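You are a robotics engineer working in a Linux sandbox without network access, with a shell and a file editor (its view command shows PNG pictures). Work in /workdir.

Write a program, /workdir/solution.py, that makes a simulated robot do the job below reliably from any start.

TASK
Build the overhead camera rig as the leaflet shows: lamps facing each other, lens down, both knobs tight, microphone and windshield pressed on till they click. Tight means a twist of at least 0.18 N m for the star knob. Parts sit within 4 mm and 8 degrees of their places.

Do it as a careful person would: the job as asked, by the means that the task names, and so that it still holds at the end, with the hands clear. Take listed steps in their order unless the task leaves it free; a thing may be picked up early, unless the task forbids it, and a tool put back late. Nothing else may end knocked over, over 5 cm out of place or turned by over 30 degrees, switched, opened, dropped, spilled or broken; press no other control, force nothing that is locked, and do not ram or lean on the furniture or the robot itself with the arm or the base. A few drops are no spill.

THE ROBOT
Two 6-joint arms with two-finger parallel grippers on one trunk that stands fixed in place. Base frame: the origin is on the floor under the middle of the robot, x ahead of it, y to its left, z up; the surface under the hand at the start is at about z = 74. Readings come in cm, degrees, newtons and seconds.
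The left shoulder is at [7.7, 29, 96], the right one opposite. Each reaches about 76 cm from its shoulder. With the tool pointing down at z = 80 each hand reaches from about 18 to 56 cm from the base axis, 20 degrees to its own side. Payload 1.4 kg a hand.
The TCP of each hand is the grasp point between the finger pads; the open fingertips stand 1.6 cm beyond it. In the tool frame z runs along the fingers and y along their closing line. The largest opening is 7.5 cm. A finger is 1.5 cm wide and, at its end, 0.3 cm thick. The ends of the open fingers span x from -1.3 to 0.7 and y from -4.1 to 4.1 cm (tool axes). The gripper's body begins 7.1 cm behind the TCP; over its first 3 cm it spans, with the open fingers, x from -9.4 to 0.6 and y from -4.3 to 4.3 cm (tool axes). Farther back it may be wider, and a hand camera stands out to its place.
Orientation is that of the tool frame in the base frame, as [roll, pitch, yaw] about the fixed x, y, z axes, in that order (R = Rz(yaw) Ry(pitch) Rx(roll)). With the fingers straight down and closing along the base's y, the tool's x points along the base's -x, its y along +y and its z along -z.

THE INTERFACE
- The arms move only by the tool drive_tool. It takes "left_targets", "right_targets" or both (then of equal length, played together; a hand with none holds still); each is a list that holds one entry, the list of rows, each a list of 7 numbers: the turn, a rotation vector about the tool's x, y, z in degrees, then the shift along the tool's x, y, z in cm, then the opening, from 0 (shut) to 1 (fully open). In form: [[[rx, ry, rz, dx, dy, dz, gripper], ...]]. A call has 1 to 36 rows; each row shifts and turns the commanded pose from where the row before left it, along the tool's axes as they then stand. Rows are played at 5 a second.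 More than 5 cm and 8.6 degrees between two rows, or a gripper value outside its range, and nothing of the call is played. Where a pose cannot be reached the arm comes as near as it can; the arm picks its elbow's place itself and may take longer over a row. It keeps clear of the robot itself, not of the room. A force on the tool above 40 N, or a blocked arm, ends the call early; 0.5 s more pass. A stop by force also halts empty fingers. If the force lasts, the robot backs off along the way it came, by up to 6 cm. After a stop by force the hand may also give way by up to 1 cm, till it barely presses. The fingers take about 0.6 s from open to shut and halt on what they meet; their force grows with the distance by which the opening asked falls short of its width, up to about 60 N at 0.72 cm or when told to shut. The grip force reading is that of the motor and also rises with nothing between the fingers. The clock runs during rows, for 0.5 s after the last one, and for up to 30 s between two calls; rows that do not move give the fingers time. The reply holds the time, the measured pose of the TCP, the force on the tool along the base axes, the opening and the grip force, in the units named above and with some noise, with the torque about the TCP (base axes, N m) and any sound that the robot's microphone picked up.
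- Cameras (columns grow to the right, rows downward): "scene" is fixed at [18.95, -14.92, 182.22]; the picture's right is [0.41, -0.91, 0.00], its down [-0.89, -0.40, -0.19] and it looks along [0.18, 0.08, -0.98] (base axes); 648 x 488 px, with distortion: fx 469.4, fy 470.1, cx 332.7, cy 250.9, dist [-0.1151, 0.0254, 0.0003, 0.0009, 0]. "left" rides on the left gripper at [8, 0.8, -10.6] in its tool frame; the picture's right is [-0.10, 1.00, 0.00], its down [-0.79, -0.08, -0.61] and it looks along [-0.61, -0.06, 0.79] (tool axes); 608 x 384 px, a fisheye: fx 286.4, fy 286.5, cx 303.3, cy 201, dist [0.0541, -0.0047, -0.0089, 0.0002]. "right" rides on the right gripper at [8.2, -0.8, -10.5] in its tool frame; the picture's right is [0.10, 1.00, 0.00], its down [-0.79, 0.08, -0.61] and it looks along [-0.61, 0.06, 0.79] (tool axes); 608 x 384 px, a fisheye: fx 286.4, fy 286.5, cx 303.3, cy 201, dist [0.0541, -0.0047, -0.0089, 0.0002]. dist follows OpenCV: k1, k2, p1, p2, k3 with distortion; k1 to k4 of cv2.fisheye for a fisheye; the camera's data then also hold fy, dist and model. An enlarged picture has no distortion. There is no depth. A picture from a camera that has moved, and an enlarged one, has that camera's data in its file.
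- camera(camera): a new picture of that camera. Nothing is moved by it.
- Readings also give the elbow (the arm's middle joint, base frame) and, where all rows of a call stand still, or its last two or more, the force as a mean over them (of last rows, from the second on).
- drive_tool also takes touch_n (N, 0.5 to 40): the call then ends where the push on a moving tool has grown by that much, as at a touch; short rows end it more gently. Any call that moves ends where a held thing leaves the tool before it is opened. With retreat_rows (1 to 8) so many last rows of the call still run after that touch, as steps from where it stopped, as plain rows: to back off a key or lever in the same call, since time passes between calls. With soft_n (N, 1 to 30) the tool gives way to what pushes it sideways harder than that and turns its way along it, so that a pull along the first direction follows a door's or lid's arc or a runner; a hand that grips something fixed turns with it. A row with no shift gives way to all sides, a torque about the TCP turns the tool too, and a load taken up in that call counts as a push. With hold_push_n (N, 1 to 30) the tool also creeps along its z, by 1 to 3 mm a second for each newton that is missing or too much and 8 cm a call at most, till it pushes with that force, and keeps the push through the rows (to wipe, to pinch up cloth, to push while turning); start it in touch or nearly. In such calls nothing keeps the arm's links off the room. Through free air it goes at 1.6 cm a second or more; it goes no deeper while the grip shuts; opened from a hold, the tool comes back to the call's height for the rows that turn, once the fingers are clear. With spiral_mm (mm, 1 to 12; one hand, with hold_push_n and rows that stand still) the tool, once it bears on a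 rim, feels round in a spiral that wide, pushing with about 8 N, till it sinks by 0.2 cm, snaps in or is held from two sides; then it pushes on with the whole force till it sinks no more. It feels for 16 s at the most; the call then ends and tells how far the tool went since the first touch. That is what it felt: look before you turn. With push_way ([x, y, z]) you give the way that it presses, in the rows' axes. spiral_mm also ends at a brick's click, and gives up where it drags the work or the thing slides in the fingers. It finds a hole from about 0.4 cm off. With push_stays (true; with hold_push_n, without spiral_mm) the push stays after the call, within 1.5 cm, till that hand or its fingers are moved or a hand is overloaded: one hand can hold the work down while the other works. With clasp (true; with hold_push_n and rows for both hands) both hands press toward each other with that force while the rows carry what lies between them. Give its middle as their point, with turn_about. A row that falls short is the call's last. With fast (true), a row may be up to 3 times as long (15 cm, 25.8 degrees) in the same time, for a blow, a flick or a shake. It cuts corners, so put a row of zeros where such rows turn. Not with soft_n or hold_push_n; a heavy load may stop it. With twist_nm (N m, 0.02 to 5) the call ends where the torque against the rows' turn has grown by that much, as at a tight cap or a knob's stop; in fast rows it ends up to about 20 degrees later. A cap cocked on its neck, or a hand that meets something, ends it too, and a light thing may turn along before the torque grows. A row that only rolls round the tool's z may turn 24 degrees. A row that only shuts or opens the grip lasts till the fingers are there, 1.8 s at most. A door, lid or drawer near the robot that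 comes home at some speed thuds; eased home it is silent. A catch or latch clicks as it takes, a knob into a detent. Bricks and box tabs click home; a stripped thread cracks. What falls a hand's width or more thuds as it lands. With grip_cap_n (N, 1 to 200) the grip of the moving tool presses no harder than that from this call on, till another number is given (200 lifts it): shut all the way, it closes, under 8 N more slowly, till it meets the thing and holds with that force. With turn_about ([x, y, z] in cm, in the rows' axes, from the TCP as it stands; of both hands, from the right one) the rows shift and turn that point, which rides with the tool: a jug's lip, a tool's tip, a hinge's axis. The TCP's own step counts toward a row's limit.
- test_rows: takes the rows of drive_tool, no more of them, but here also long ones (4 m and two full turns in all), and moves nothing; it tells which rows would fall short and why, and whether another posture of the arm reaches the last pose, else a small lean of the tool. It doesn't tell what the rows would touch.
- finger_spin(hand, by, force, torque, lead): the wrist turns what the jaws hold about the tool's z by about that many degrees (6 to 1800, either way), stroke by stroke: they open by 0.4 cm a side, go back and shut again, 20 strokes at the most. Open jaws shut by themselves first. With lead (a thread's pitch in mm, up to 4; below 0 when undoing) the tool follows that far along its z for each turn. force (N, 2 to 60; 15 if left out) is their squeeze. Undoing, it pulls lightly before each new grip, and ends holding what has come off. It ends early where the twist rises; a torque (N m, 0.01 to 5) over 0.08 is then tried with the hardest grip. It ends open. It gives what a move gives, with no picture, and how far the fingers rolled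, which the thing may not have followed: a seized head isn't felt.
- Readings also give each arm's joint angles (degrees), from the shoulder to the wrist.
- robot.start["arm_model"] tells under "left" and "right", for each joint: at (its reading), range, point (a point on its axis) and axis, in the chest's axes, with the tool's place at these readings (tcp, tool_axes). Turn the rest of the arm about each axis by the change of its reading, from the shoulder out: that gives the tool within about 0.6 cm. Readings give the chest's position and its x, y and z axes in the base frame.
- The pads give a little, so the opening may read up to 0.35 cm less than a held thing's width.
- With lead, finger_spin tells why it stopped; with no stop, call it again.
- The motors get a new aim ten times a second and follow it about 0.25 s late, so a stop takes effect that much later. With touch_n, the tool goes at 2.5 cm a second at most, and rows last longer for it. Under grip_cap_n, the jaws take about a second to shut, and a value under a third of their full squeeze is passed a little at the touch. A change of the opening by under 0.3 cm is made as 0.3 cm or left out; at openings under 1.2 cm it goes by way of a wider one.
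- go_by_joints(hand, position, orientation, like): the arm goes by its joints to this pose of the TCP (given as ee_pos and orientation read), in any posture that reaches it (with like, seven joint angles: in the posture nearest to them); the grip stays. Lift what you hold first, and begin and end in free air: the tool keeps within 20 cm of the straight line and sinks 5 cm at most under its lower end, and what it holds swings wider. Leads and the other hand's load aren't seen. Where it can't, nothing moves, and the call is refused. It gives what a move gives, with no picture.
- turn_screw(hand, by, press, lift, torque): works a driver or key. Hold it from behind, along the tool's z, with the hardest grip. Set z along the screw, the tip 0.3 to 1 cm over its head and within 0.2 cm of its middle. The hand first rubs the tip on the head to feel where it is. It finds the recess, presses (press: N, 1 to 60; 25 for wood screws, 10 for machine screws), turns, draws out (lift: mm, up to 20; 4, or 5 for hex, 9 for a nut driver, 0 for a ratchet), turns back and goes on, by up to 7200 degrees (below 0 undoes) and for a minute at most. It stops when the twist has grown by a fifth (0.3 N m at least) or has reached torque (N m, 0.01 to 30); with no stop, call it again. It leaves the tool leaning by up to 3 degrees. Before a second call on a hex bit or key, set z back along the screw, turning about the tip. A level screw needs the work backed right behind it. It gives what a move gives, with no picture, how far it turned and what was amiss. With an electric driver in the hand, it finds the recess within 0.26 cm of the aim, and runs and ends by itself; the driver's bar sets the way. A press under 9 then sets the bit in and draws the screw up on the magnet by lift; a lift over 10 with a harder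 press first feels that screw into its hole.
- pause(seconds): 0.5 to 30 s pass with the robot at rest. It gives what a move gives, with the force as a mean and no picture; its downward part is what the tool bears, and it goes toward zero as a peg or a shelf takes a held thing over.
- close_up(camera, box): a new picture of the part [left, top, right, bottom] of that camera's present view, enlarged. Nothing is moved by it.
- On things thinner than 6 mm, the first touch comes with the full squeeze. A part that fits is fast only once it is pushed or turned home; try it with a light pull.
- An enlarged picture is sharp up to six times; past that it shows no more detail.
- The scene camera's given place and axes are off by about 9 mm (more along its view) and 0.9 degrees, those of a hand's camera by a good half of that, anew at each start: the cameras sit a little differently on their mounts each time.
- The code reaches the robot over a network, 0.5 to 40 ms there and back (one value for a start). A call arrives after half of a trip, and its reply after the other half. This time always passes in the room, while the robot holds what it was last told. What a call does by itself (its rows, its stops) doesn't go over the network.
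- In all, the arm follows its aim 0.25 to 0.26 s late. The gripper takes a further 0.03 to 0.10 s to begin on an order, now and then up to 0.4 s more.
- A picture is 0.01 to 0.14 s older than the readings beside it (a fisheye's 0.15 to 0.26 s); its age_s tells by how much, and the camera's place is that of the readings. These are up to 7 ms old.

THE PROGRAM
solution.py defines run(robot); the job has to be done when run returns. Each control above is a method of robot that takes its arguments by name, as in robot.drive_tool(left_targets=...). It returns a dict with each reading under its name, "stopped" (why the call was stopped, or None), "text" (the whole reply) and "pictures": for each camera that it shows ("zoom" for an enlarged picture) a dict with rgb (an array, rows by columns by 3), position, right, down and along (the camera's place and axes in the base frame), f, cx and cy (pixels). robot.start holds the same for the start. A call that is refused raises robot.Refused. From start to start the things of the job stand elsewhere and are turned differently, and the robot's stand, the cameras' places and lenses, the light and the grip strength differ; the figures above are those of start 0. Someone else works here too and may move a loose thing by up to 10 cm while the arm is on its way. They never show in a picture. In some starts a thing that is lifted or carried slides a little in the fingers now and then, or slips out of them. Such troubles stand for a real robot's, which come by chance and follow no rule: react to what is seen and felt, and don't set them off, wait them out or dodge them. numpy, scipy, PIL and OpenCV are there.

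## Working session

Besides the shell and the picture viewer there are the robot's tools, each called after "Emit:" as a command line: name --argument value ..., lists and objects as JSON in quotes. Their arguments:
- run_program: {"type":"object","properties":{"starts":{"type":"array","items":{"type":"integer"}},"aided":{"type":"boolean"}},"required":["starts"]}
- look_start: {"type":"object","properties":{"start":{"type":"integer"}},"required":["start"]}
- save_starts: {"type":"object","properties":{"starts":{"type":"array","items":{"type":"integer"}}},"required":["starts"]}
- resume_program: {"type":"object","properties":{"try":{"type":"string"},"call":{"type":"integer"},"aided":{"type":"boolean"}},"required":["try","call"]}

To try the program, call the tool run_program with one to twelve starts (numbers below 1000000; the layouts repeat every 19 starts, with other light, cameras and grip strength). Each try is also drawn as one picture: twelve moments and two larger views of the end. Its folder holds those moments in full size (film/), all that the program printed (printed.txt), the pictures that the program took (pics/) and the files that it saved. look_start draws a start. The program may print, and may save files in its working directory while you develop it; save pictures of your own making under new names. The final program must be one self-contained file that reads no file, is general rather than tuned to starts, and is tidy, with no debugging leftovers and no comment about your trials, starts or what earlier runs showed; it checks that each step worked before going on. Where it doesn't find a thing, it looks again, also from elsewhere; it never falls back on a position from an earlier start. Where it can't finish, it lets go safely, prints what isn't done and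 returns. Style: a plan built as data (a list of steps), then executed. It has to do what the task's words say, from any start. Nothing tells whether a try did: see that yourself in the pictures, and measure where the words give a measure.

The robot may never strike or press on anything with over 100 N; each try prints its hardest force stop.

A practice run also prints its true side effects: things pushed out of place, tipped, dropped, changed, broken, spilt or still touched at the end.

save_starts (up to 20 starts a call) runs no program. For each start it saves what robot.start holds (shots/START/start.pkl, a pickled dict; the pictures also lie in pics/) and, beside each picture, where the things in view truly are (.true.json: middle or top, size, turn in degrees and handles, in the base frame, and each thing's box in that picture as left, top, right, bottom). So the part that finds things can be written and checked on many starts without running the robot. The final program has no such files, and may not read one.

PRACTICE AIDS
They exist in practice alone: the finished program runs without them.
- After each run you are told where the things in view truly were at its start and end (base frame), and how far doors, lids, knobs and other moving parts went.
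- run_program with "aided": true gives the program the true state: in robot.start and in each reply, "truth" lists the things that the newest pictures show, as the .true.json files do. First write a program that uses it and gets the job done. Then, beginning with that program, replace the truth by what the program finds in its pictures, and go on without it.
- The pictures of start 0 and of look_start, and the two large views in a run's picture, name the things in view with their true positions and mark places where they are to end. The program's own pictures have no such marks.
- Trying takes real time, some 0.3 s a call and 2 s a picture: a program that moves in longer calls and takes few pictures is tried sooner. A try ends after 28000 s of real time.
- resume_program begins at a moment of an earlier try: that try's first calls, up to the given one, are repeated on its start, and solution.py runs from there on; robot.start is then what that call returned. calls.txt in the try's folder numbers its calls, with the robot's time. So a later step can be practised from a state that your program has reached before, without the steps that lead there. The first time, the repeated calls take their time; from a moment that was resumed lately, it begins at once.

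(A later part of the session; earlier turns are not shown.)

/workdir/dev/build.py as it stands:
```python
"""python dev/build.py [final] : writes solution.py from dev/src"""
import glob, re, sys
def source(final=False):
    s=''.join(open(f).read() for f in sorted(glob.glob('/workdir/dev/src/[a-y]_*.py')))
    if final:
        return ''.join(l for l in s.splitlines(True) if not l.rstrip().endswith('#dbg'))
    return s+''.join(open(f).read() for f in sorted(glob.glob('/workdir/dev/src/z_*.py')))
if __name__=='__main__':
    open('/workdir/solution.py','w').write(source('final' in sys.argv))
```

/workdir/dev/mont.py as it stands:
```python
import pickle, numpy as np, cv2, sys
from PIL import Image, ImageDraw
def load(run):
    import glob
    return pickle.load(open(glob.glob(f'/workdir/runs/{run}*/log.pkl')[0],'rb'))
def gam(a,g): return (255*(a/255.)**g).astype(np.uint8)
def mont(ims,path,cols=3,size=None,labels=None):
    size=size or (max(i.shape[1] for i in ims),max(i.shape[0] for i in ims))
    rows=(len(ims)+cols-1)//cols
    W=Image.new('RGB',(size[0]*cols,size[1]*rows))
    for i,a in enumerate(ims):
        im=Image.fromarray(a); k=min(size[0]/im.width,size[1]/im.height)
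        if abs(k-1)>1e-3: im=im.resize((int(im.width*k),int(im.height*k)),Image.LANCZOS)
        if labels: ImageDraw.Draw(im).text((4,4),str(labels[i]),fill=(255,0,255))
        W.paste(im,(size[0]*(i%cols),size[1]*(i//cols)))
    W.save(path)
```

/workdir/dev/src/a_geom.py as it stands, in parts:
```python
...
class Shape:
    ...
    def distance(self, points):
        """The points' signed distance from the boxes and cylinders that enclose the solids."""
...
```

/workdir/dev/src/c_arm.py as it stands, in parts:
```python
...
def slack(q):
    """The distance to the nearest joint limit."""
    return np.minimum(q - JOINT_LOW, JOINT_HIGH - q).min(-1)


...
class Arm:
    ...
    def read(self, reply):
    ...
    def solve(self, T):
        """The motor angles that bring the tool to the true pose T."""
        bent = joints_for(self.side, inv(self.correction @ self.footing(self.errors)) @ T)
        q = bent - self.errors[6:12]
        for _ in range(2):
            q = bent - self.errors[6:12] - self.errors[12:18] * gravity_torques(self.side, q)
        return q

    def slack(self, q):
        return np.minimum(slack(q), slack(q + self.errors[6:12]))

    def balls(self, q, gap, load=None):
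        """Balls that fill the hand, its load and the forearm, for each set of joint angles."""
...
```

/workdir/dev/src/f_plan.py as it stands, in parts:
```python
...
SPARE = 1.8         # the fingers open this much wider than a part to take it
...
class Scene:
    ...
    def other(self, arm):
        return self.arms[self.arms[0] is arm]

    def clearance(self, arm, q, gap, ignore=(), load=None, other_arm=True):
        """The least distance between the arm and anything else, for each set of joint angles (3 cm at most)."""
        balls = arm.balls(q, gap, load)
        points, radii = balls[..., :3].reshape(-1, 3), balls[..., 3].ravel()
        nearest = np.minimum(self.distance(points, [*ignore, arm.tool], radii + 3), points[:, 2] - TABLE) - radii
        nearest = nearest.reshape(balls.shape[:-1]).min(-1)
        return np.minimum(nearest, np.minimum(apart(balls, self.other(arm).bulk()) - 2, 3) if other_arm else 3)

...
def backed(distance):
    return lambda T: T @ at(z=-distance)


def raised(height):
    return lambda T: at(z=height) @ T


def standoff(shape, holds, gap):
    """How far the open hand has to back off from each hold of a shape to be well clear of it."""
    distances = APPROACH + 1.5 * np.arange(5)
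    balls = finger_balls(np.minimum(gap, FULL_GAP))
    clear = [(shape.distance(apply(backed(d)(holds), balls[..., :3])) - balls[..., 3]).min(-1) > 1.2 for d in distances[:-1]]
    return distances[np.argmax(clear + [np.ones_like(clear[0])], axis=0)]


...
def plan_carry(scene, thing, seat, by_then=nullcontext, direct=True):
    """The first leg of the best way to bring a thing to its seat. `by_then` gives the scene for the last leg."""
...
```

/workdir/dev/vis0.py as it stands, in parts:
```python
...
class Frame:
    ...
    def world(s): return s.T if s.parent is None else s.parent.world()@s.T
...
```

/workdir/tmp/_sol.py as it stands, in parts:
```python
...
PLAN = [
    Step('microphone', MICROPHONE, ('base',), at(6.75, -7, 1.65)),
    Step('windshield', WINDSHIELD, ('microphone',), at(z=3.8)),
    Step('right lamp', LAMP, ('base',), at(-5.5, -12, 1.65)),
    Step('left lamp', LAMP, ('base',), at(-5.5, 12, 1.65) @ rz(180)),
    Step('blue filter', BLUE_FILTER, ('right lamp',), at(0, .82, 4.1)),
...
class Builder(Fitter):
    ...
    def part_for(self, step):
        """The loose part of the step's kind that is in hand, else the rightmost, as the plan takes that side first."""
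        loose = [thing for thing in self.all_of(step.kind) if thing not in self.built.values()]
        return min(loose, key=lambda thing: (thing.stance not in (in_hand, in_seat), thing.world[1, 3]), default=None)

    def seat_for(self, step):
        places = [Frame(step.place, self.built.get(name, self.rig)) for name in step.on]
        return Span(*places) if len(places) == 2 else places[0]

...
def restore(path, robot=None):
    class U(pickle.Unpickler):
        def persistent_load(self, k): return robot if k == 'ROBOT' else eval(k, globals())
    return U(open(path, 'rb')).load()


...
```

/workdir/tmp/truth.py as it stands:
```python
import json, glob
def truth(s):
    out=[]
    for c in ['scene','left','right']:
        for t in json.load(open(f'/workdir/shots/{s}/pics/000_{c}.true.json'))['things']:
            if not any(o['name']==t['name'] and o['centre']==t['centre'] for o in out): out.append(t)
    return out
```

```bash
cd /workdir && cat dev/src/f_plan.py
```

```text
# ---------------------------------------------------------------------------------- planning

PEDESTAL = Shape(black=[box((-10, 16.5), 96, (78, 86.3))] + twice([lathe((6.5, 86), (6.5, 101), sides=8)], 6, 30))
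CELLS = np.arange(0, 100.0), np.arange(-85, 85.0), np.arange(0, 50.0) + TABLE
APPROACH = 4.5      # the hand comes in and leaves along its fingers from at least this far
SPARE = 1.8         # the fingers open this much wider than a part to take it
RELEASE = 1.0       # and this much to let it go
LIFT = 3.0          # a part is lifted straight up at least this far
HOVER = 0.8         # and lined up this far above its seat's mouth
STOPOVER_COST = 1.5
MARGIN = 2.5        # on its way an arm keeps this far from everything
SWEEP = np.array([.7, .7, .55, .45, .35, .2])   # about how far the hand sweeps per degree of each joint


def apart(balls, bulk):
    """Roughly, the least distance between each set of balls and an arm's bulk."""
    balls = balls[..., ::3, None, :]
    return (length(balls[..., :3] - bulk[:, :3]) - balls[..., 3] - bulk[:, 3]).min((-1, -2))


class Scene:
    """All that the arms have to keep clear of."""

    def __init__(self, arms):
        self.arms, self.things = arms, []
        self.clutter = grid(*CELLS)[..., 2] - TABLE - 17
        self.free_table = np.zeros(self.clutter.shape[:2], bool)

    def furnish(self, height, bare):
        """Takes in the clutter's heights and the bare table, both given on the floor plan."""
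        cells = np.moveaxis((grid(*CELLS[:2]) - [axis[0] for axis in FLOOR_PLAN]) / CELL, -1, 0)
        height = ndimage.map_coordinates(ndimage.maximum_filter(height, 2), cells, order=0, mode='nearest')
        self.clutter = ndimage.distance_transform_edt(CELLS[2] - TABLE >= height[..., None]) - .5
        self.free_table = ndimage.map_coordinates(bare, cells, order=0)

    def distance(self, points, ignore=(), within=5.0):
        """The distance from points to the nearest fixed or loose thing, where it is less than `within`."""
        cell = (points - [axis[0] for axis in CELLS]).T
        nearest = ndimage.map_coordinates(self.clutter, cell, order=1, mode='nearest')
        shapes = [(t.world, t.shape) for t in self.things if not any(t.rides_on(other) for other in ignore)]
        for T, shape in shapes + [(np.eye(4), PEDESTAL)]:
            corners = apply(T, shape.bounds)
            low, high = corners.min(0), corners.max(0)
            near = True
            for axis in range(3):
                near = near & (np.abs(points[:, axis] - (low + high)[axis] / 2) < (high - low)[axis] / 2 + within)
            if near.any():
                nearest[near] = np.minimum(nearest[near], shape.distance(apply(inv(T), points[near])))
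        return nearest

    def other(self, arm):
        return self.arms[self.arms[0] is arm]

    def clearance(self, arm, q, gap, ignore=(), load=None, other_arm=True):
        """The least distance between the arm and anything else, for each set of joint angles (3 cm at most)."""
        balls = arm.balls(q, gap, load)
        points, radii = balls[..., :3].reshape(-1, 3), balls[..., 3].ravel()
        nearest = np.minimum(self.distance(points, [*ignore, arm.tool], radii + 3), points[:, 2] - TABLE) - radii
        nearest = nearest.reshape(balls.shape[:-1]).min(-1)
        return np.minimum(nearest, np.minimum(apart(balls, self.other(arm).bulk()) - 2, 3) if other_arm else 3)

    def rate(self, arm, T, gap, ways, ignore):
        """The cost of working at each tool pose in T; infinite where it can't be done.

        `ways` lead from T to further poses that have to be free as well. The other arm will make room."""
        lean = angle_between(T[:, :3, 2], -UP)
        slant = np.abs(90 - angle_between(T[:, :3, 1], UP))
        cost = np.where((lean < 100) & (slant < 16), lean / 60 + slant / 6, np.inf)
        gap = np.minimum(np.broadcast_to(gap, cost.shape), FULL_GAP)
        room, clear = np.full(len(T), 90.0), np.full(len(T), 3.0)
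        stations = [T] + [way(T) for way in ways]

        def room_at(poses, gaps):
            return self.clearance(arm, arm.solve(poses), gaps, ignore, other_arm=False)

        for poses in stations:
            live = np.isfinite(cost)
            room[live] = np.minimum(room[live], arm.slack(arm.solve(poses[live])))
            cost[room < 2] = np.inf
        for poses in stations:
            live = np.flatnonzero(np.isfinite(cost))
            for some in np.array_split(live, len(live) // 1500 + 1) if len(live) else ():
                clear[some] = np.minimum(clear[some], room_at(poses[some], gap[some]))
            cost[clear < .08] = np.inf
        return cost + 8 / np.maximum(room, 1) + .3 / np.maximum(clear, .01)


def backed(distance):
    return lambda T: T @ at(z=-distance)


def raised(height):
    return lambda T: at(z=height) @ T


def standoff(shape, holds, gap):
    """How far the open hand has to back off from each hold of a shape to be well clear of it."""
    distances = APPROACH + 1.5 * np.arange(5)
    balls = finger_balls(np.minimum(gap, FULL_GAP))
    clear = [(shape.distance(apply(backed(d)(holds), balls[..., :3])) - balls[..., 3]).min(-1) > 1.2 for d in distances[:-1]]
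    return distances[np.argmax(clear + [np.ones_like(clear[0])], axis=0)]


def ways_out(shape, holds, gap, count):
    """The ways by which `count` tool poses, which repeat these holds of a shape, are reached and left."""
    distance = np.resize(standoff(shape, holds, gap), count)
    return [backed(distance / 2), backed(distance)]


def swung(axis, angle):
    """Turns poses about the z axis of the frame `axis`."""
    return lambda T: axis @ rz(angle) @ inv(axis) @ T


@dataclass
class Options:
    """For each hold of a part: what it costs one arm at one place, and the tool's pose for it."""
    cost: np.ndarray
    tool: np.ndarray


def rate_holds(scene, arm, thing, poses, ways, spare, chosen=slice(None), extra=0.0):
    """Rates the (chosen) holds of a thing at the best of several like poses, which may cost extra."""
    G, width, _ = [a[chosen] for a in thing.kind.holds]
    T = combine(poses, G)
    ways = ways + ways_out(thing.shape, G, width + spare, len(T))
    cost = scene.rate(arm, T, np.tile(width, len(poses)) + spare, ways, [thing]).reshape(len(poses), -1)
    cost += np.reshape(extra, (-1, 1))
    return Options(cost.min(0), T.reshape(len(poses), -1, 4, 4)[cost.argmin(0), np.arange(len(G))])


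def rate_picks(scene, arm, thing, askew=0):
    """Rates the holds of a thing where it lies. Each number `askew` adds other ways to put the hand a little off them."""
    limits = (.2, .2, .4, 3, 3, 20) if thing.parent is None else (0, 0, .2, 5, 5, 5)
    offsets = np.random.default_rng(askew).uniform((-1, -1, 0, -1, -1, -1), 1, (20 if askew else 0, 6)) * limits
    offsets, middle = np.vstack([np.zeros(6), offsets]), pose(thing.middle)
    poses = combine(middle @ motion(offsets) @ inv(middle), thing.world @ thing.kind.symmetries)
    extra = np.repeat(length(offsets * (5, 5, 5, .3, .3, .25)), thing.kind.folds)
    return rate_holds(scene, arm, thing, poses, [raised(LIFT)], SPARE, extra=extra)


def seat_poses(kind, seat):
    return seat @ (rz(np.arange(0, 360, 15)) if kind is KNOB else kind.symmetries)


def seat_ways(kind, seat):
    """Where else the hand has to get with a part at its seat: above it, and round with a knob."""
    return [raised(kind.depth + HOVER)] + [swung(seat, -a) for a in (30, 60) if kind is KNOB]


def rate_seats(scene, arm, thing, seat):
    return rate_holds(scene, arm, thing, seat_poses(thing.kind, seat), seat_ways(thing.kind, seat), RELEASE)


def free_spots(scene, thing, count=9):
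    """Places on the table or on the rig's mat with room for a thing, spread over where the arms work well."""
    rig = next(t for t in scene.things if t.kind is BASE)
    spots = grid(np.arange(22, 56, 2), np.arange(-48, 49, 2), [TABLE]).reshape(-1, 3)
    spots = np.vstack([spots, apply(rig.world, [-.6, 0, 1.66])])
    size = thing.shape.radius
    ring = apply(rz(np.arange(0, 360, 30)), [size + 1.5, 0, 0])
    cells = np.round((spots[:, None] + ring)[..., :2] - [CELLS[0][0], CELLS[1][0]]).astype(int)
    on_table = scene.free_table[cells[..., 0], cells[..., 1]].all(1)
    room = scene.distance(spots + .8 * UP, [thing], 12) - size
    room[-1] = scene.distance(spots[-1:] + 2 * UP, [thing, rig], 12)[0] - size if size < 4.5 else 0
    from_arm = np.hypot(spots[:, 0] - 6, np.abs(spots[:, 1]) - 30)
    merit = np.where(on_table & (room > 2), np.minimum(room, 7) - np.abs(from_arm - 35) / 4, -np.inf)
    chosen = []
    while len(chosen) < count and np.isfinite(merit.max()):
        chosen.append(spots[merit.argmax()])
        merit[length(spots - chosen[-1]) < 9] = -np.inf
    return chosen


def stopovers(scene, thing):
    """Poses in which a thing can be set down to be taken anew."""
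    kind = thing.kind
    rests = [R for R in kind.rests if R is kind.rests[0] or R[2, 2] > .99] if kind.squeeze > 30 else []
    return [pose(spot) @ rz(yaw) @ R for spot in free_spots(scene, thing)
            for R in rests for yaw in np.arange(0, kind.period(R), 30)]


def shortlist(cost, count=24):
    """The indices of a spread of the cheaper finite costs."""
    order = np.argsort(cost)[:np.isfinite(cost).sum()]
    return order[np.unique((np.linspace(0, 1, count) ** 2 * (len(order) - 1)).astype(int))] if len(order) else order


def cheapest_at(scene, thing, poses, costs, spare):
    """For each pose of a thing: the least of the given costs per arm and hold plus the cost of using it there."""
    best = np.full(len(poses), np.inf), [None] * len(poses)
    for arm, cost in costs.items():
        chosen = shortlist(cost)
        if not len(chosen):
            continue
        G, width, _ = [a[chosen] for a in thing.kind.holds]
        turns = thing.kind.symmetries[::3 if thing.kind.round else 1]
        T = combine(combine(poses, turns), G)
        ways = [raised(LIFT), ways_out(thing.shape, G, width + spare, len(T))[1]]
        total = scene.rate(arm, T, np.resize(width, len(T)) + spare, ways, [thing])
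        total = total.reshape(len(poses), len(turns), -1).min(1) + cost[chosen]
        for i in np.flatnonzero(total.min(1) < best[0]):
            best[0][i], best[1][i] = total[i].min(), (arm, chosen[total[i].argmin()])
    return best


@dataclass
class Leg:
    """One carry: the arm, its hold of the part, where it takes it, and a stopover unless it ends in the seat."""
    cost: float
    arm: Arm = None
    hold: np.ndarray = None
    width: float = 0
    pick: np.ndarray = None
    stopover: np.ndarray = None


def plan_carry(scene, thing, seat, by_then=nullcontext, direct=True):
    """The first leg of the best way to bring a thing to its seat. `by_then` gives the scene for the last leg."""
    G, width, hold_cost = thing.kind.holds
    with by_then():
        seats = {arm: rate_seats(scene, arm, thing, seat).cost + hold_cost for arm in scene.arms}
    best = Leg(np.inf)
    for askew in range(10):
        picks = {arm: rate_picks(scene, arm, thing, askew) for arm in scene.arms}
        for arm in scene.arms if direct else ():
            total = picks[arm].cost + seats[arm]
            i = total.argmin()
            if total[i] < best.cost:
                best = Leg(total[i], arm, G[i], width[i], picks[arm].tool[i])
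        least = min(p.cost.min() for p in picks.values()) + min(c.min() for c in seats.values())
        poses = stopovers(scene, thing) if least + STOPOVER_COST + 2 < best.cost else []
        if poses:
            there, how = cheapest_at(scene, thing, poses, {a: picks[a].cost + hold_cost for a in picks}, RELEASE)
            poses, how, there = zip(*[row for row in zip(poses, how, there) if row[1]]) if any(how) else ([], [], [])
        if poses:
            with by_then():
                total = there + cheapest_at(scene, thing, poses, seats, SPARE)[0] + STOPOVER_COST
            k = total.argmin()
            if total[k] < best.cost:
                arm, i = how[k]
                best = Leg(total[k], arm, G[i], width[i], picks[arm].tool[i], poses[k])
        if best.cost < least + 12 + 5 * askew:
            break
    return best


def plan_path(scene, arm, goal):
    """Joint angles to pass through on the way to `goal`: the shortest free way in a random road map."""
    ends = np.array([arm.q, goal])
    room = scene.clearance(arm, ends, arm.gap, load=arm.held)

    def free(q):
        away = length((q[:, None] - ends) * SWEEP)
        needed = np.minimum((room - .15 + away / 6).min(1), MARGIN)
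        return scene.clearance(arm, q, arm.gap, load=arm.held) >= needed

    def passable(a, b):
        return free(np.linspace(a, b, int(length((b - a) * SWEEP) / 1.2) + 2)).all()

    if passable(*ends):
        return ends
    poses, random = arm.true_pose(ends), np.random.default_rng(0)
    escapes = [raised(up)(backed(back)(poses)) for up in (0, 3, 7, 13, 20) for back in (0, 5, 10) if up or back]
    for count in (60, 400):
        nodes = ends[0] + random.uniform(-.1, 1.1, (count, 6)) * (ends[1] - ends[0])
        nodes += random.normal([0, -20, 0, 0, 0, 0], np.array([8, 15, 15, 20, 10, 10]) * (count / 60) ** .4, (count, 6))
        nodes = np.vstack([arm.solve(np.vstack(escapes)), nodes])
        nodes = nodes[arm.slack(nodes) > 3]
        nodes = np.vstack([ends, nodes[free(nodes)]])
        cost, tried = length((nodes[:, None] - nodes) * SWEEP) ** 1.1 + 4, set()
        while len(tried) < 4 * count:
            total, previous = dijkstra(cost, indices=1, return_predecessors=True)
            if np.isinf(total[0]):
                break
            route = [0]
            while route[-1] != 1:
                route.append(previous[route[-1]])
            for a, b in zip(route, route[1:]):
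                if (a, b) not in tried:
                    tried.add((a, b))
                    if not passable(nodes[a], nodes[b]):
                        cost[a, b] = cost[b, a] = 0
                        break
            else:
                return nodes[route]
    raise Mishap('there is no free way for the arm')


def plan_lookout(scene, arm, points, elsewhere):
    """Joint angles from which the arm's camera has a good view of some points, well away from the other arm."""
    other, spot = scene.other(arm), points.mean(0)
    q = np.random.default_rng(0).uniform([-35, -30, 50, -10, 50, -80], [70, 50, 135, 82, 130, 80], (30000, 6))
    q = np.vstack([arm.q, q])
    cameras = arm.camera_pose(q, arm.errors)
    off_centre = arm.lens.project(apply(inv(cameras), spot)) - arm.lens.centre + [0, 95]
    sight = cameras[:, :3, 3] - spot
    merit = 30 / np.maximum(length(sight), 22) - length((q - arm.q) * SWEEP) / 250
    for viewer in [other] * int(length(other.tool.T[:3, 3] - spot) < 20) + [arm] * elsewhere:
        merit *= .3 + length(np.cross(unit(sight), unit(viewer.camera.world[:3, 3] - spot)))
    fitting = np.flatnonzero((np.abs(off_centre) < [160, 45]).all(1) & (cameras[:, 2, 3] > TABLE + 16))
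    balls = arm.balls(q[fitting], arm.gap)
    low = (balls[..., 2] - balls[..., 3]).min(1) < TABLE + 11
    fitting = fitting[~low & (apart(balls, other.bulk()) > 7) & (arm.slack(q[fitting]) > 5)]
    fitting = fitting[np.argsort(-merit[fitting])[:600]]
    fitting = fitting[scene.clearance(arm, q[fitting], arm.gap) > 2.9]
    if not len(fitting):
        return None
    eyes = cameras[fitting, None, :3, 3]
    lines = points + np.linspace(.1, .95, 30)[:, None, None, None] * (eyes - points)
    blocked = (scene.distance(lines.reshape(-1, 3), [other.tool], 1) < 0).reshape(lines.shape[:-1]).any(0)
    blocked |= screened(eyes, points, np.vstack([other.balls(other.q, other.gap), other.screen()]))
    merit = merit[fitting] * (1.05 - blocked.mean(1)) ** 2
    note('   lookout', arm.name, len(fitting), merit.max(), 1 - blocked.mean(1)[merit.argmax()], length(sight[fitting[merit.argmax()]]), level=2)  #dbg
    return q[fitting[merit.argmax()]]
```

```bash
cd /workdir && cat dev/src/c_arm.py; cat dev/lib.py
```

```text
# -------------------------------------------------------------------------------------- arms

JOINT_LOW = np.array([-148, -88, 22, -88, 15, -118])
JOINT_HIGH = np.array([173, 118, 145, 88, 165, 118])
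STIFFNESS = np.radians([80, 80, 80, 10, 10, 10])        # N m per degree by which a joint is held off its aim
FRICTION = np.array([.15, .25, .3, .3, .35, .3])        # how far each joint trails its aim in free air
FULL_GAP = 7.5


def links(side, q):
    """The frames of the six links and of the tool, for one set of joint angles or for many."""
    q = np.moveaxis(q, -1, 0)
    frames = [at(6, 30 * side, 96) @ rz(-side * q[0])]
    for joint in (at(2) @ ry(q[1]), at(z=26.4) @ ry(q[2] - 90), at(24.5, 0, 6) @ ry(q[3]),
                  at(7.4) @ rz(side * (q[4] - 90)), rx(-side * q[5]), at(16.63, 0, -4.4) @ ry(90)):
        frames.append(frames[-1] @ joint)
    return frames


def joints_for(side, T):
    """Inverse kinematics. A pose out of reach gives a straight elbow, which lies outside the limits."""
    wrist = apply(T, [-4.4, 0, -16.63]) - [6, 30 * side, 96]
    bearing = np.degrees(np.arctan2(wrist[..., 1], wrist[..., 0]))
    R = rz(-bearing) @ T @ ry(-90)
    pitch = (np.arctan2(-R[..., 2, 0], R[..., 0, 0]) + np.pi / 2) % (2 * np.pi) - np.pi / 2
    yaw, roll = np.arcsin(np.clip(R[..., 1, 0], -1, 1)), np.arctan2(-R[..., 1, 2], R[..., 1, 1])
    out = length(wrist[..., :2]) - 2 - 7.4 * np.cos(pitch)
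    up = wrist[..., 2] + 7.4 * np.sin(pitch)
    upper, fore = 26.4, np.hypot(24.5, 6)
    bend = np.arccos(np.clip((out ** 2 + up ** 2 - upper ** 2 - fore ** 2) / (2 * upper * fore), -1, 1))
    shoulder = np.arctan2(out, up) - np.arctan2(fore * np.sin(bend), upper + fore * np.cos(bend))
    elbow = bend + np.arctan2(6, 24.5)
    return np.degrees(np.stack([-side * np.radians(bearing), shoulder, elbow, pitch - shoulder - elbow + np.pi / 2,
                                np.pi / 2 + side * yaw, -side * roll], -1))


def slack(q):
    """The distance to the nearest joint limit."""
    return np.minimum(q - JOINT_LOW, JOINT_HIGH - q).min(-1)


def joint_axes(side):
    """For each link: about which of its axes it turns, and which way."""
    return [(2, -side), (1, 1), (1, 1), (1, 1), (2, side), (0, -side)]


def joint_torques(side, q, point, force):
    """The torques that exert a force at a point."""
    return np.array([sign * np.cross(point - T[:3, 3], force) @ T[:3, axis] / 100
                     for T, (axis, sign) in zip(links(side, q), joint_axes(side))])


def gravity_torques(side, q):
    frames = links(side, q)
    masses = [(1.47, (0, 0, 13)), (.98, (12, 0, 5.4)), (.47, (5, 0, 5)), (.4, (2, 0, 0)), (.75, (8.5, 0, -.3))]
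    total, moment, weight = np.zeros(np.shape(q)), 0, 0
    for j in range(5, 0, -1):
        mass, centre = masses[j - 1]
        moment, weight = moment + mass * apply(frames[j], centre), weight + mass
        axis, sign = joint_axes(side)[j]
        lever = moment - weight * frames[j][..., :3, 3]
        total[..., j] = sign * (np.cross(lever, -.0981 * UP) * frames[j][..., :3, axis]).sum(-1)
    return total


def finger_shape(gap):
    sections = [box((-.57, .64), (0, .29), (1.58, 1.58)), box((-2.96, .85), (.01, .63), (-1.36, -1.36)),
                box((-7.3, .95), (.24, 2.52), (-6.2, -6.2))]
    return Shape(black=twice([np.vstack(sections[:2]), np.vstack(sections[1:])], y=max(gap, .02) / 2))


def palm_shape(gap):
    """The rest of the hand, roughly: it only serves to tell what is hidden."""
    return Shape(black=twice([box((-9.4, 1.1), (.05, 2.7), (-7, -4.6))], y=max(gap, .02) / 2)
                 + [box((-9.4, 1.1), 9, (-8.6, -6.2)), lathe((3, -19), (3, -8), sides=8) - [4.4, 0, 0]])


def finger_balls(gap):
    """Balls (x, y, z, radius) that fill the fingers. For many gaps, a set of balls for each."""
    rows = [(1.45, .15, -.6, 3), (.7, .2, -1.2, 3), (0, .25, -1.7, 4), (-.8, .3, -2.3, 4), (-1.7, .35, -3, 4),
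            (-2.8, .6, -3.9, 4), (-4.2, .9, -5.3, 4), (-5.9, 1.25, -8.3, 5)]
    balls = np.array([(x, side * (r - .03 * min(z, 0)), z, r) for z, r, heel, count in rows
                      for x in np.linspace(heel, min(.45, .95 - r), count) for side in (1, -1)])
    return balls + np.multiply.outer(gap, np.sign(balls) * [0, .5, 0, 0])


PALM_BALLS = [(x, y, -8.2, 1.9) for x in (-8.2, -5.7, -3.1, -.6) for y in (-3.1, 0, 3.1)] + [
    (-4.4, 0, z, 4) for z in (-11, -14, -17)] + [(x, 0, -12.2, 1.3) for x in (.5, 3, 5.5)]
LINK_BALLS = {2: [(x, 0, 6, 4.8) for x in (6, 12, 18, 24.5)], 3: [(7.4, 0, 6.5, 5), (3.5, 0, 3, 4.5)]}


class Arm:
    """One arm: where its tool truly is for given motor readings, learnt from what its camera sees."""

    # Uncertainty of the arm's footing (6), joint zeros (6), sag per N m (6) and camera mount (6).
    PRIOR = np.array([1.5, 1.5, 1.5, 1.5, 1.5, 1.5] + [2.5] * 6 + [.01, .1, .1, .25, .6, .3] + [.6] * 3 + [1] * 3)
    USUAL = np.array([0] * 12 + [0, .07, .07, .2, .5, 0] + [0] * 6, float)
    # How far a single pose strays from the learnt model.
    STRAY = np.array([.08] * 3 + [.15] * 3)

    def __init__(self, name, start):
        self.name, self.side = name, 1 if name == 'left' else -1
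        self.lens = Lens(start['pictures'][name])
        self.errors, self.doubt = self.USUAL.copy(), np.diag(self.PRIOR ** 2)
        self.sightings, self.mount_sighting = [], None
        self.correction = np.eye(4)
        self.tool = Frame(np.eye(4))
        self.fingers, self.palm = Frame(np.eye(4), self.tool), Frame(np.eye(4), self.tool)
        self.held, self.opening, self.gap = None, 1.0, None
        self.aim, self.lead = None, np.zeros(6)     # the motors' aim as a pose, and how far friction keeps it ahead
        self.located = False                        # whether the hand's pose has been seen since it last travelled
        self.read(start)
        self.given_mount = inv(self.reading) @ self.lens.given_pose
        self.camera = Frame(self.given_mount, self.tool)

    def read(self, reply):
        R = Rotation.from_euler('xyz', reply[self.name + '_orientation'], degrees=True).as_matrix()
        self.reading = pose(reply[self.name + '_ee_pos'], R)
        self.q = joints_for(self.side, self.reading)
        self.force = np.array(reply[self.name + '_force'])  #dbg
        self.torque = np.array(reply[self.name + '_torque'])
        if self.aim is None or reply.get('stopped'):
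            self.aim = self.reading
        ahead = joints_for(self.side, self.aim) - self.q
        self.lead = np.clip(ahead, -FRICTION, FRICTION)
        self.strain = STIFFNESS * (ahead - self.lead)
        self.tool.T = self.correction @ self.bent_pose()
        gap = reply[self.name + '_finger_gap']
        if self.gap is None or abs(gap - self.gap) > .02:
            self.gap, self.fingers.shape, self.palm.shape = gap, finger_shape(gap), palm_shape(gap)

    def footing(self, errors):
        foot = at(6, 30 * self.side, 96)
        return foot @ motion(errors[:6]) @ inv(foot)

    def true_links(self, q, errors=None):
        errors = self.errors if errors is None else errors
        bent = q + errors[6:12] + errors[12:18] * gravity_torques(self.side, q)
        return [self.footing(errors) @ frame for frame in links(self.side, bent)]

    def true_pose(self, q, errors=None):
        return self.true_links(q, errors)[-1]

    def bent_pose(self):
        """The tool's present pose by the model, with the arm bent by what it presses on."""
        return self.true_pose(self.q - self.errors[12:18] * self.strain)

    def feel_free(self):
        """Takes it that the hand touches nothing, so that only friction keeps the joints from their aim."""
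        self.aim, self.strain = links(self.side, self.q + self.lead)[-1], np.zeros(6)
        self.tool.T = self.correction @ self.bent_pose()

    def solve(self, T):
        """The motor angles that bring the tool to the true pose T."""
        bent = joints_for(self.side, inv(self.correction @ self.footing(self.errors)) @ T)
        q = bent - self.errors[6:12]
        for _ in range(2):
            q = bent - self.errors[6:12] - self.errors[12:18] * gravity_torques(self.side, q)
        return q

    def slack(self, q):
        return np.minimum(slack(q), slack(q + self.errors[6:12]))

    def balls(self, q, gap, load=None):
        """Balls that fill the hand, its load and the forearm, for each set of joint angles."""
        frames = self.true_links(q)
        lens = apply(self.given_mount, [0, 0, -1.5])
        groups = [(frames[6], finger_balls(gap)), (frames[6], np.array(PALM_BALLS + [(*lens, 2.7)]))]
        groups += [(frames[j], np.array(balls)) for j, balls in LINK_BALLS.items()]
        if load is not None:
            balls = load.shape.outline()
            groups.append((frames[6] @ load.T, balls))
        placed = []
        for frame, balls in groups:
            centres = apply(self.correction @ frame, balls[..., :3])
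            placed.append(np.concatenate([centres, np.broadcast_to(balls[..., 3:], centres.shape[:-1] + (1,))], -1))
        return np.concatenate(placed, -2)

    def bulk(self):
        """A few large balls that enclose the arm as it stands."""
        frames = self.true_links(self.q)
        parts = {1: [(0, 0, z, 6) for z in (9, 18, 26.4)], **LINK_BALLS,
                 6: [(-1, 0, -1, 5.2), (-4.4, 0, -7, 8), (-4.4, 0, -15, 5), (7, 0, -11.5, 4.5)]}
        return np.array([(*apply(frames[j], ball[:3]), ball[3]) for j, balls in parts.items() for ball in balls])

    def screen(self):
        """Balls that fill what of the arm may hide things from the other arm's camera, but for the fingers."""
        fingers = len(finger_balls(self.gap))
        return np.vstack([self.balls(self.q, self.gap)[fingers:], self.bulk()[:3]])

    def camera_pose(self, q, errors):
        return self.true_pose(q, errors) @ self.given_mount @ motion(errors[18:])

    def camera_jacobian(self, q, onward=np.eye(4)):
        """How a frame that rides on the camera moves with each of the errors."""
        here = self.camera_pose(q, self.errors) @ onward
        moved = [self.camera_pose(q, self.errors + 1e-3 * step) @ onward for step in np.eye(24)]
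        return np.stack([delta(here, there) for there in moved], -1) * 1e3

    def uncertainty(self, onward):
        """The covariance of the present pose of a frame that rides on the camera."""
        J = self.camera_jacobian(self.q, onward)
        return 2 * (J @ self.doubt @ J.T + np.diag(self.STRAY ** 2))

    def pixels(self, points):
        return self.lens.project(apply(inv(self.camera.world), points))

    def learn(self):
        """Fits the arm's errors to all sightings: motor angles, the camera's pose there, and its covariance."""
        for _ in range(3):
            H = np.diag(self.PRIOR ** -2.0)
            b = H @ (self.USUAL - self.errors)
            if self.mount_sighting:
                seen, covariance = self.mount_sighting
                weight = np.linalg.inv(covariance)
                H[18:, 18:] += weight
                b[18:] += weight @ (delta(self.given_mount, seen) - self.errors[18:])
            if self.sightings:
                q, seen, covariance = map(np.array, zip(*self.sightings))
                misses, J = delta(self.camera_pose(q, self.errors), seen), self.camera_jacobian(q)
                weights = np.linalg.inv(covariance + np.diag(self.STRAY ** 2))
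                surprise = np.einsum('ni,nij,nj->n', misses, weights, misses)
                weights /= (1 + surprise / max(20, 3 * np.median(surprise)))[:, None, None]
                H += np.einsum('nia,nij,njb->ab', J, weights, J, optimize=True)
                b += np.einsum('nia,nij,nj->a', J, weights, misses, optimize=True)
            self.doubt = np.linalg.inv(H)
            self.errors = self.errors + self.doubt @ b
        self.camera.T = self.given_mount @ motion(self.errors[18:])
        self.correct(self.bent_pose())

    def correct(self, T):
        """Takes T as the tool's present pose, and nearby poses as off by the same amount."""
        self.correction = T @ inv(self.bent_pose())
        self.tool.T = T
import sys, pickle, time, json
sys.path[:0]=['/workdir/dev','/workdir/tmp']
from build import source
open('/workdir/tmp/_sol.py','w').write(source())
exec(compile(source(),'/workdir/tmp/_sol.py','exec'))
exec(open('/workdir/dev/mont.py').read())
from truth import truth
np.set_printoptions(precision=2,suppress=True,linewidth=190)
def start(s): return pickle.load(open(f'/workdir/shots/{s}/start.pkl','rb'))
KINDS={'square post':POST,'video lamp':LAMP,'orange filter':ORANGE_FILTER,'blue filter':BLUE_FILTER,'cross bar':BAR,'camera cradle':CRADLE,'little camera':CAMERA,'star knob':KNOB,'microphone':MICROPHONE,'windshield':WINDSHIELD,'rig base':BASE,'filter block':FILTER_BLOCK,'post block':POST_BLOCK}
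BASES={5:(41.5,4),11:(51.5,-6),16:(46.5,-6)}
def true_thing(t):
    k=KINDS[t['name']]; c=t['centre']; y=t['yaw']
    if k is MICROPHONE and t['tilt']>45: T=at(c[0],c[1],TABLE)@rz(y+177)@k.rests[0]
    elif k is WINDSHIELD and t['tilt']>45: T=at(c[0],c[1],TABLE)@rz(y)@k.rests[0]
    else: T=at(c[0],c[1],t['foot_top_z'][0])@rz(y+{LAMP:180,BASE:90}.get(k,0))
    return Thing(k,T)
def true_things(s):
    th=[true_thing(t) for t in truth(s) if t['name'] in KINDS]
    if not any(t.kind is BASE for t in th): th.append(Thing(BASE,at(*BASES[s%19],TABLE)))
    if not any(t.kind is POST_BLOCK for t in th):
        P=[t.T for t in th if t.kind is POST]; T=P[0].copy(); T[:3,3]=(P[0][:3,3]+P[1][:3,3])/2-[0,0,.6]; th.append(Thing(POST_BLOCK,T))
    if not any(t.kind is FILTER_BLOCK for t in th):
        P=[t.T for t in th if t.kind in(BLUE_FILTER,ORANGE_FILTER)]; T=P[0].copy(); T[:3,3]=(P[0][:3,3]+P[1][:3,3])/2-[0,0,.6]; th.append(Thing(FILTER_BLOCK,T))
    return th
exec(open('/workdir/dev/shapefit.py').read())
def start_view(s,n):
    C={**pickle.load(open('/workdir/tmp/camsa.pkl','rb')),**pickle.load(open('/workdir/tmp/camsb.pkl','rb'))}
    st=start(s); a=Arm(n,st); a.camera.T=C[s,n][2]; v=View(st['pictures'][n],a).freeze(); v.camera.T=C[s,n][0]; v.good=C[s,n][1]
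    return v
DEBUG['file']=False
import glob
def got(run,name,i=-1): return restore(sorted(glob.glob(f'/workdir/runs/{run}/{name}_*.pkl'),key=lambda p:int(p.split('_')[-1][:-4]))[i])
```

```bash
cd /workdir && export OMP_NUM_THREADS=1 && cat > tmp/u1.py <<'E'
exec(open('/workdir/dev/lib.py').read())
b=restore('/workdir/runs/028_start13/cp_525.pkl')[0]
step=PLAN[9]; th=b.part_for(step); print(th.world[:3,3])
leg=plan_carry(b.scene,th,b.seat_for(step).world)
arm=leg.arm; T=backed(standoff(th.shape,leg.hold,leg.width+SPARE))(leg.pick)
g=arm.solve(T); print(arm.q,g,T, arm.gap)
print('room',b.scene.clearance(arm,np.array([arm.q,g]),arm.gap))
for q in g,:
    B=arm.balls(q,arm.gap); d=b.scene.distance(B[:,:3],[arm.tool],B[:,3]+3)-B[:,3]
    for i in np.argsort(d)[:8]: print(i,B[i],d[i])
print(b.scene.other(arm).q)
for up in (0,3,7,13,20):
    print([ (round(float(b.scene.clearance(arm,arm.solve(raised(up)(backed(k)(T))),arm.gap)),2), round(float(arm.slack(arm.solve(raised(up)(backed(k)(T))))))) for k in (0,5,10)])
E
python tmp/u1.py
```

```text
[63.12 -7.22 74.  ]
[ 14.04  45.11  63.12  28.33  71.98 -50.17] [25.1  60.41 59.36 24.58 99.15 11.66] [[-0.8  -0.2   0.56 60.36]
 [-0.16  0.98  0.12 -7.81]
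 [-0.58  0.   -0.82 79.68]
 [ 0.    0.    0.    1.  ]] 4.95
room [3.   1.37]
77 [53.09 -9.33 89.37  1.3 ] 1.3723582363166777
78 [51.09 -9.74 87.94  1.3 ] 1.4411472659383302
75 [56.   -8.74 93.67  4.  ] 1.6272058239564577
76 [54.31 -9.1  96.12  4.  ] 1.719980301880394
80 [ 46.84 -11.57  84.23   2.7 ] 2.173143389490658
79 [ 49.08 -10.15  86.5    1.3 ] 2.842462320882544
71 [ 56.85 -11.72  86.73   1.9 ] 2.880829261697659
4 [60.28 -5.14 78.24  0.15] 2.9182105020959925
[ -5.15 -10.17  94.44  75.93  83.71 -35.56]
[(1.37, 37), (-0.91, 48), (-0.09, 55)]
[(-0.95, 34), (-0.46, 44), (1.34, 50)]
[(-2.87, 29), (1.63, 37), (3.0, 42)]
[(2.9, 12), (3.0, 21), (3.0, 24)]
[(3.0, -9), (3.0, -9), (3.0, -9)]
```

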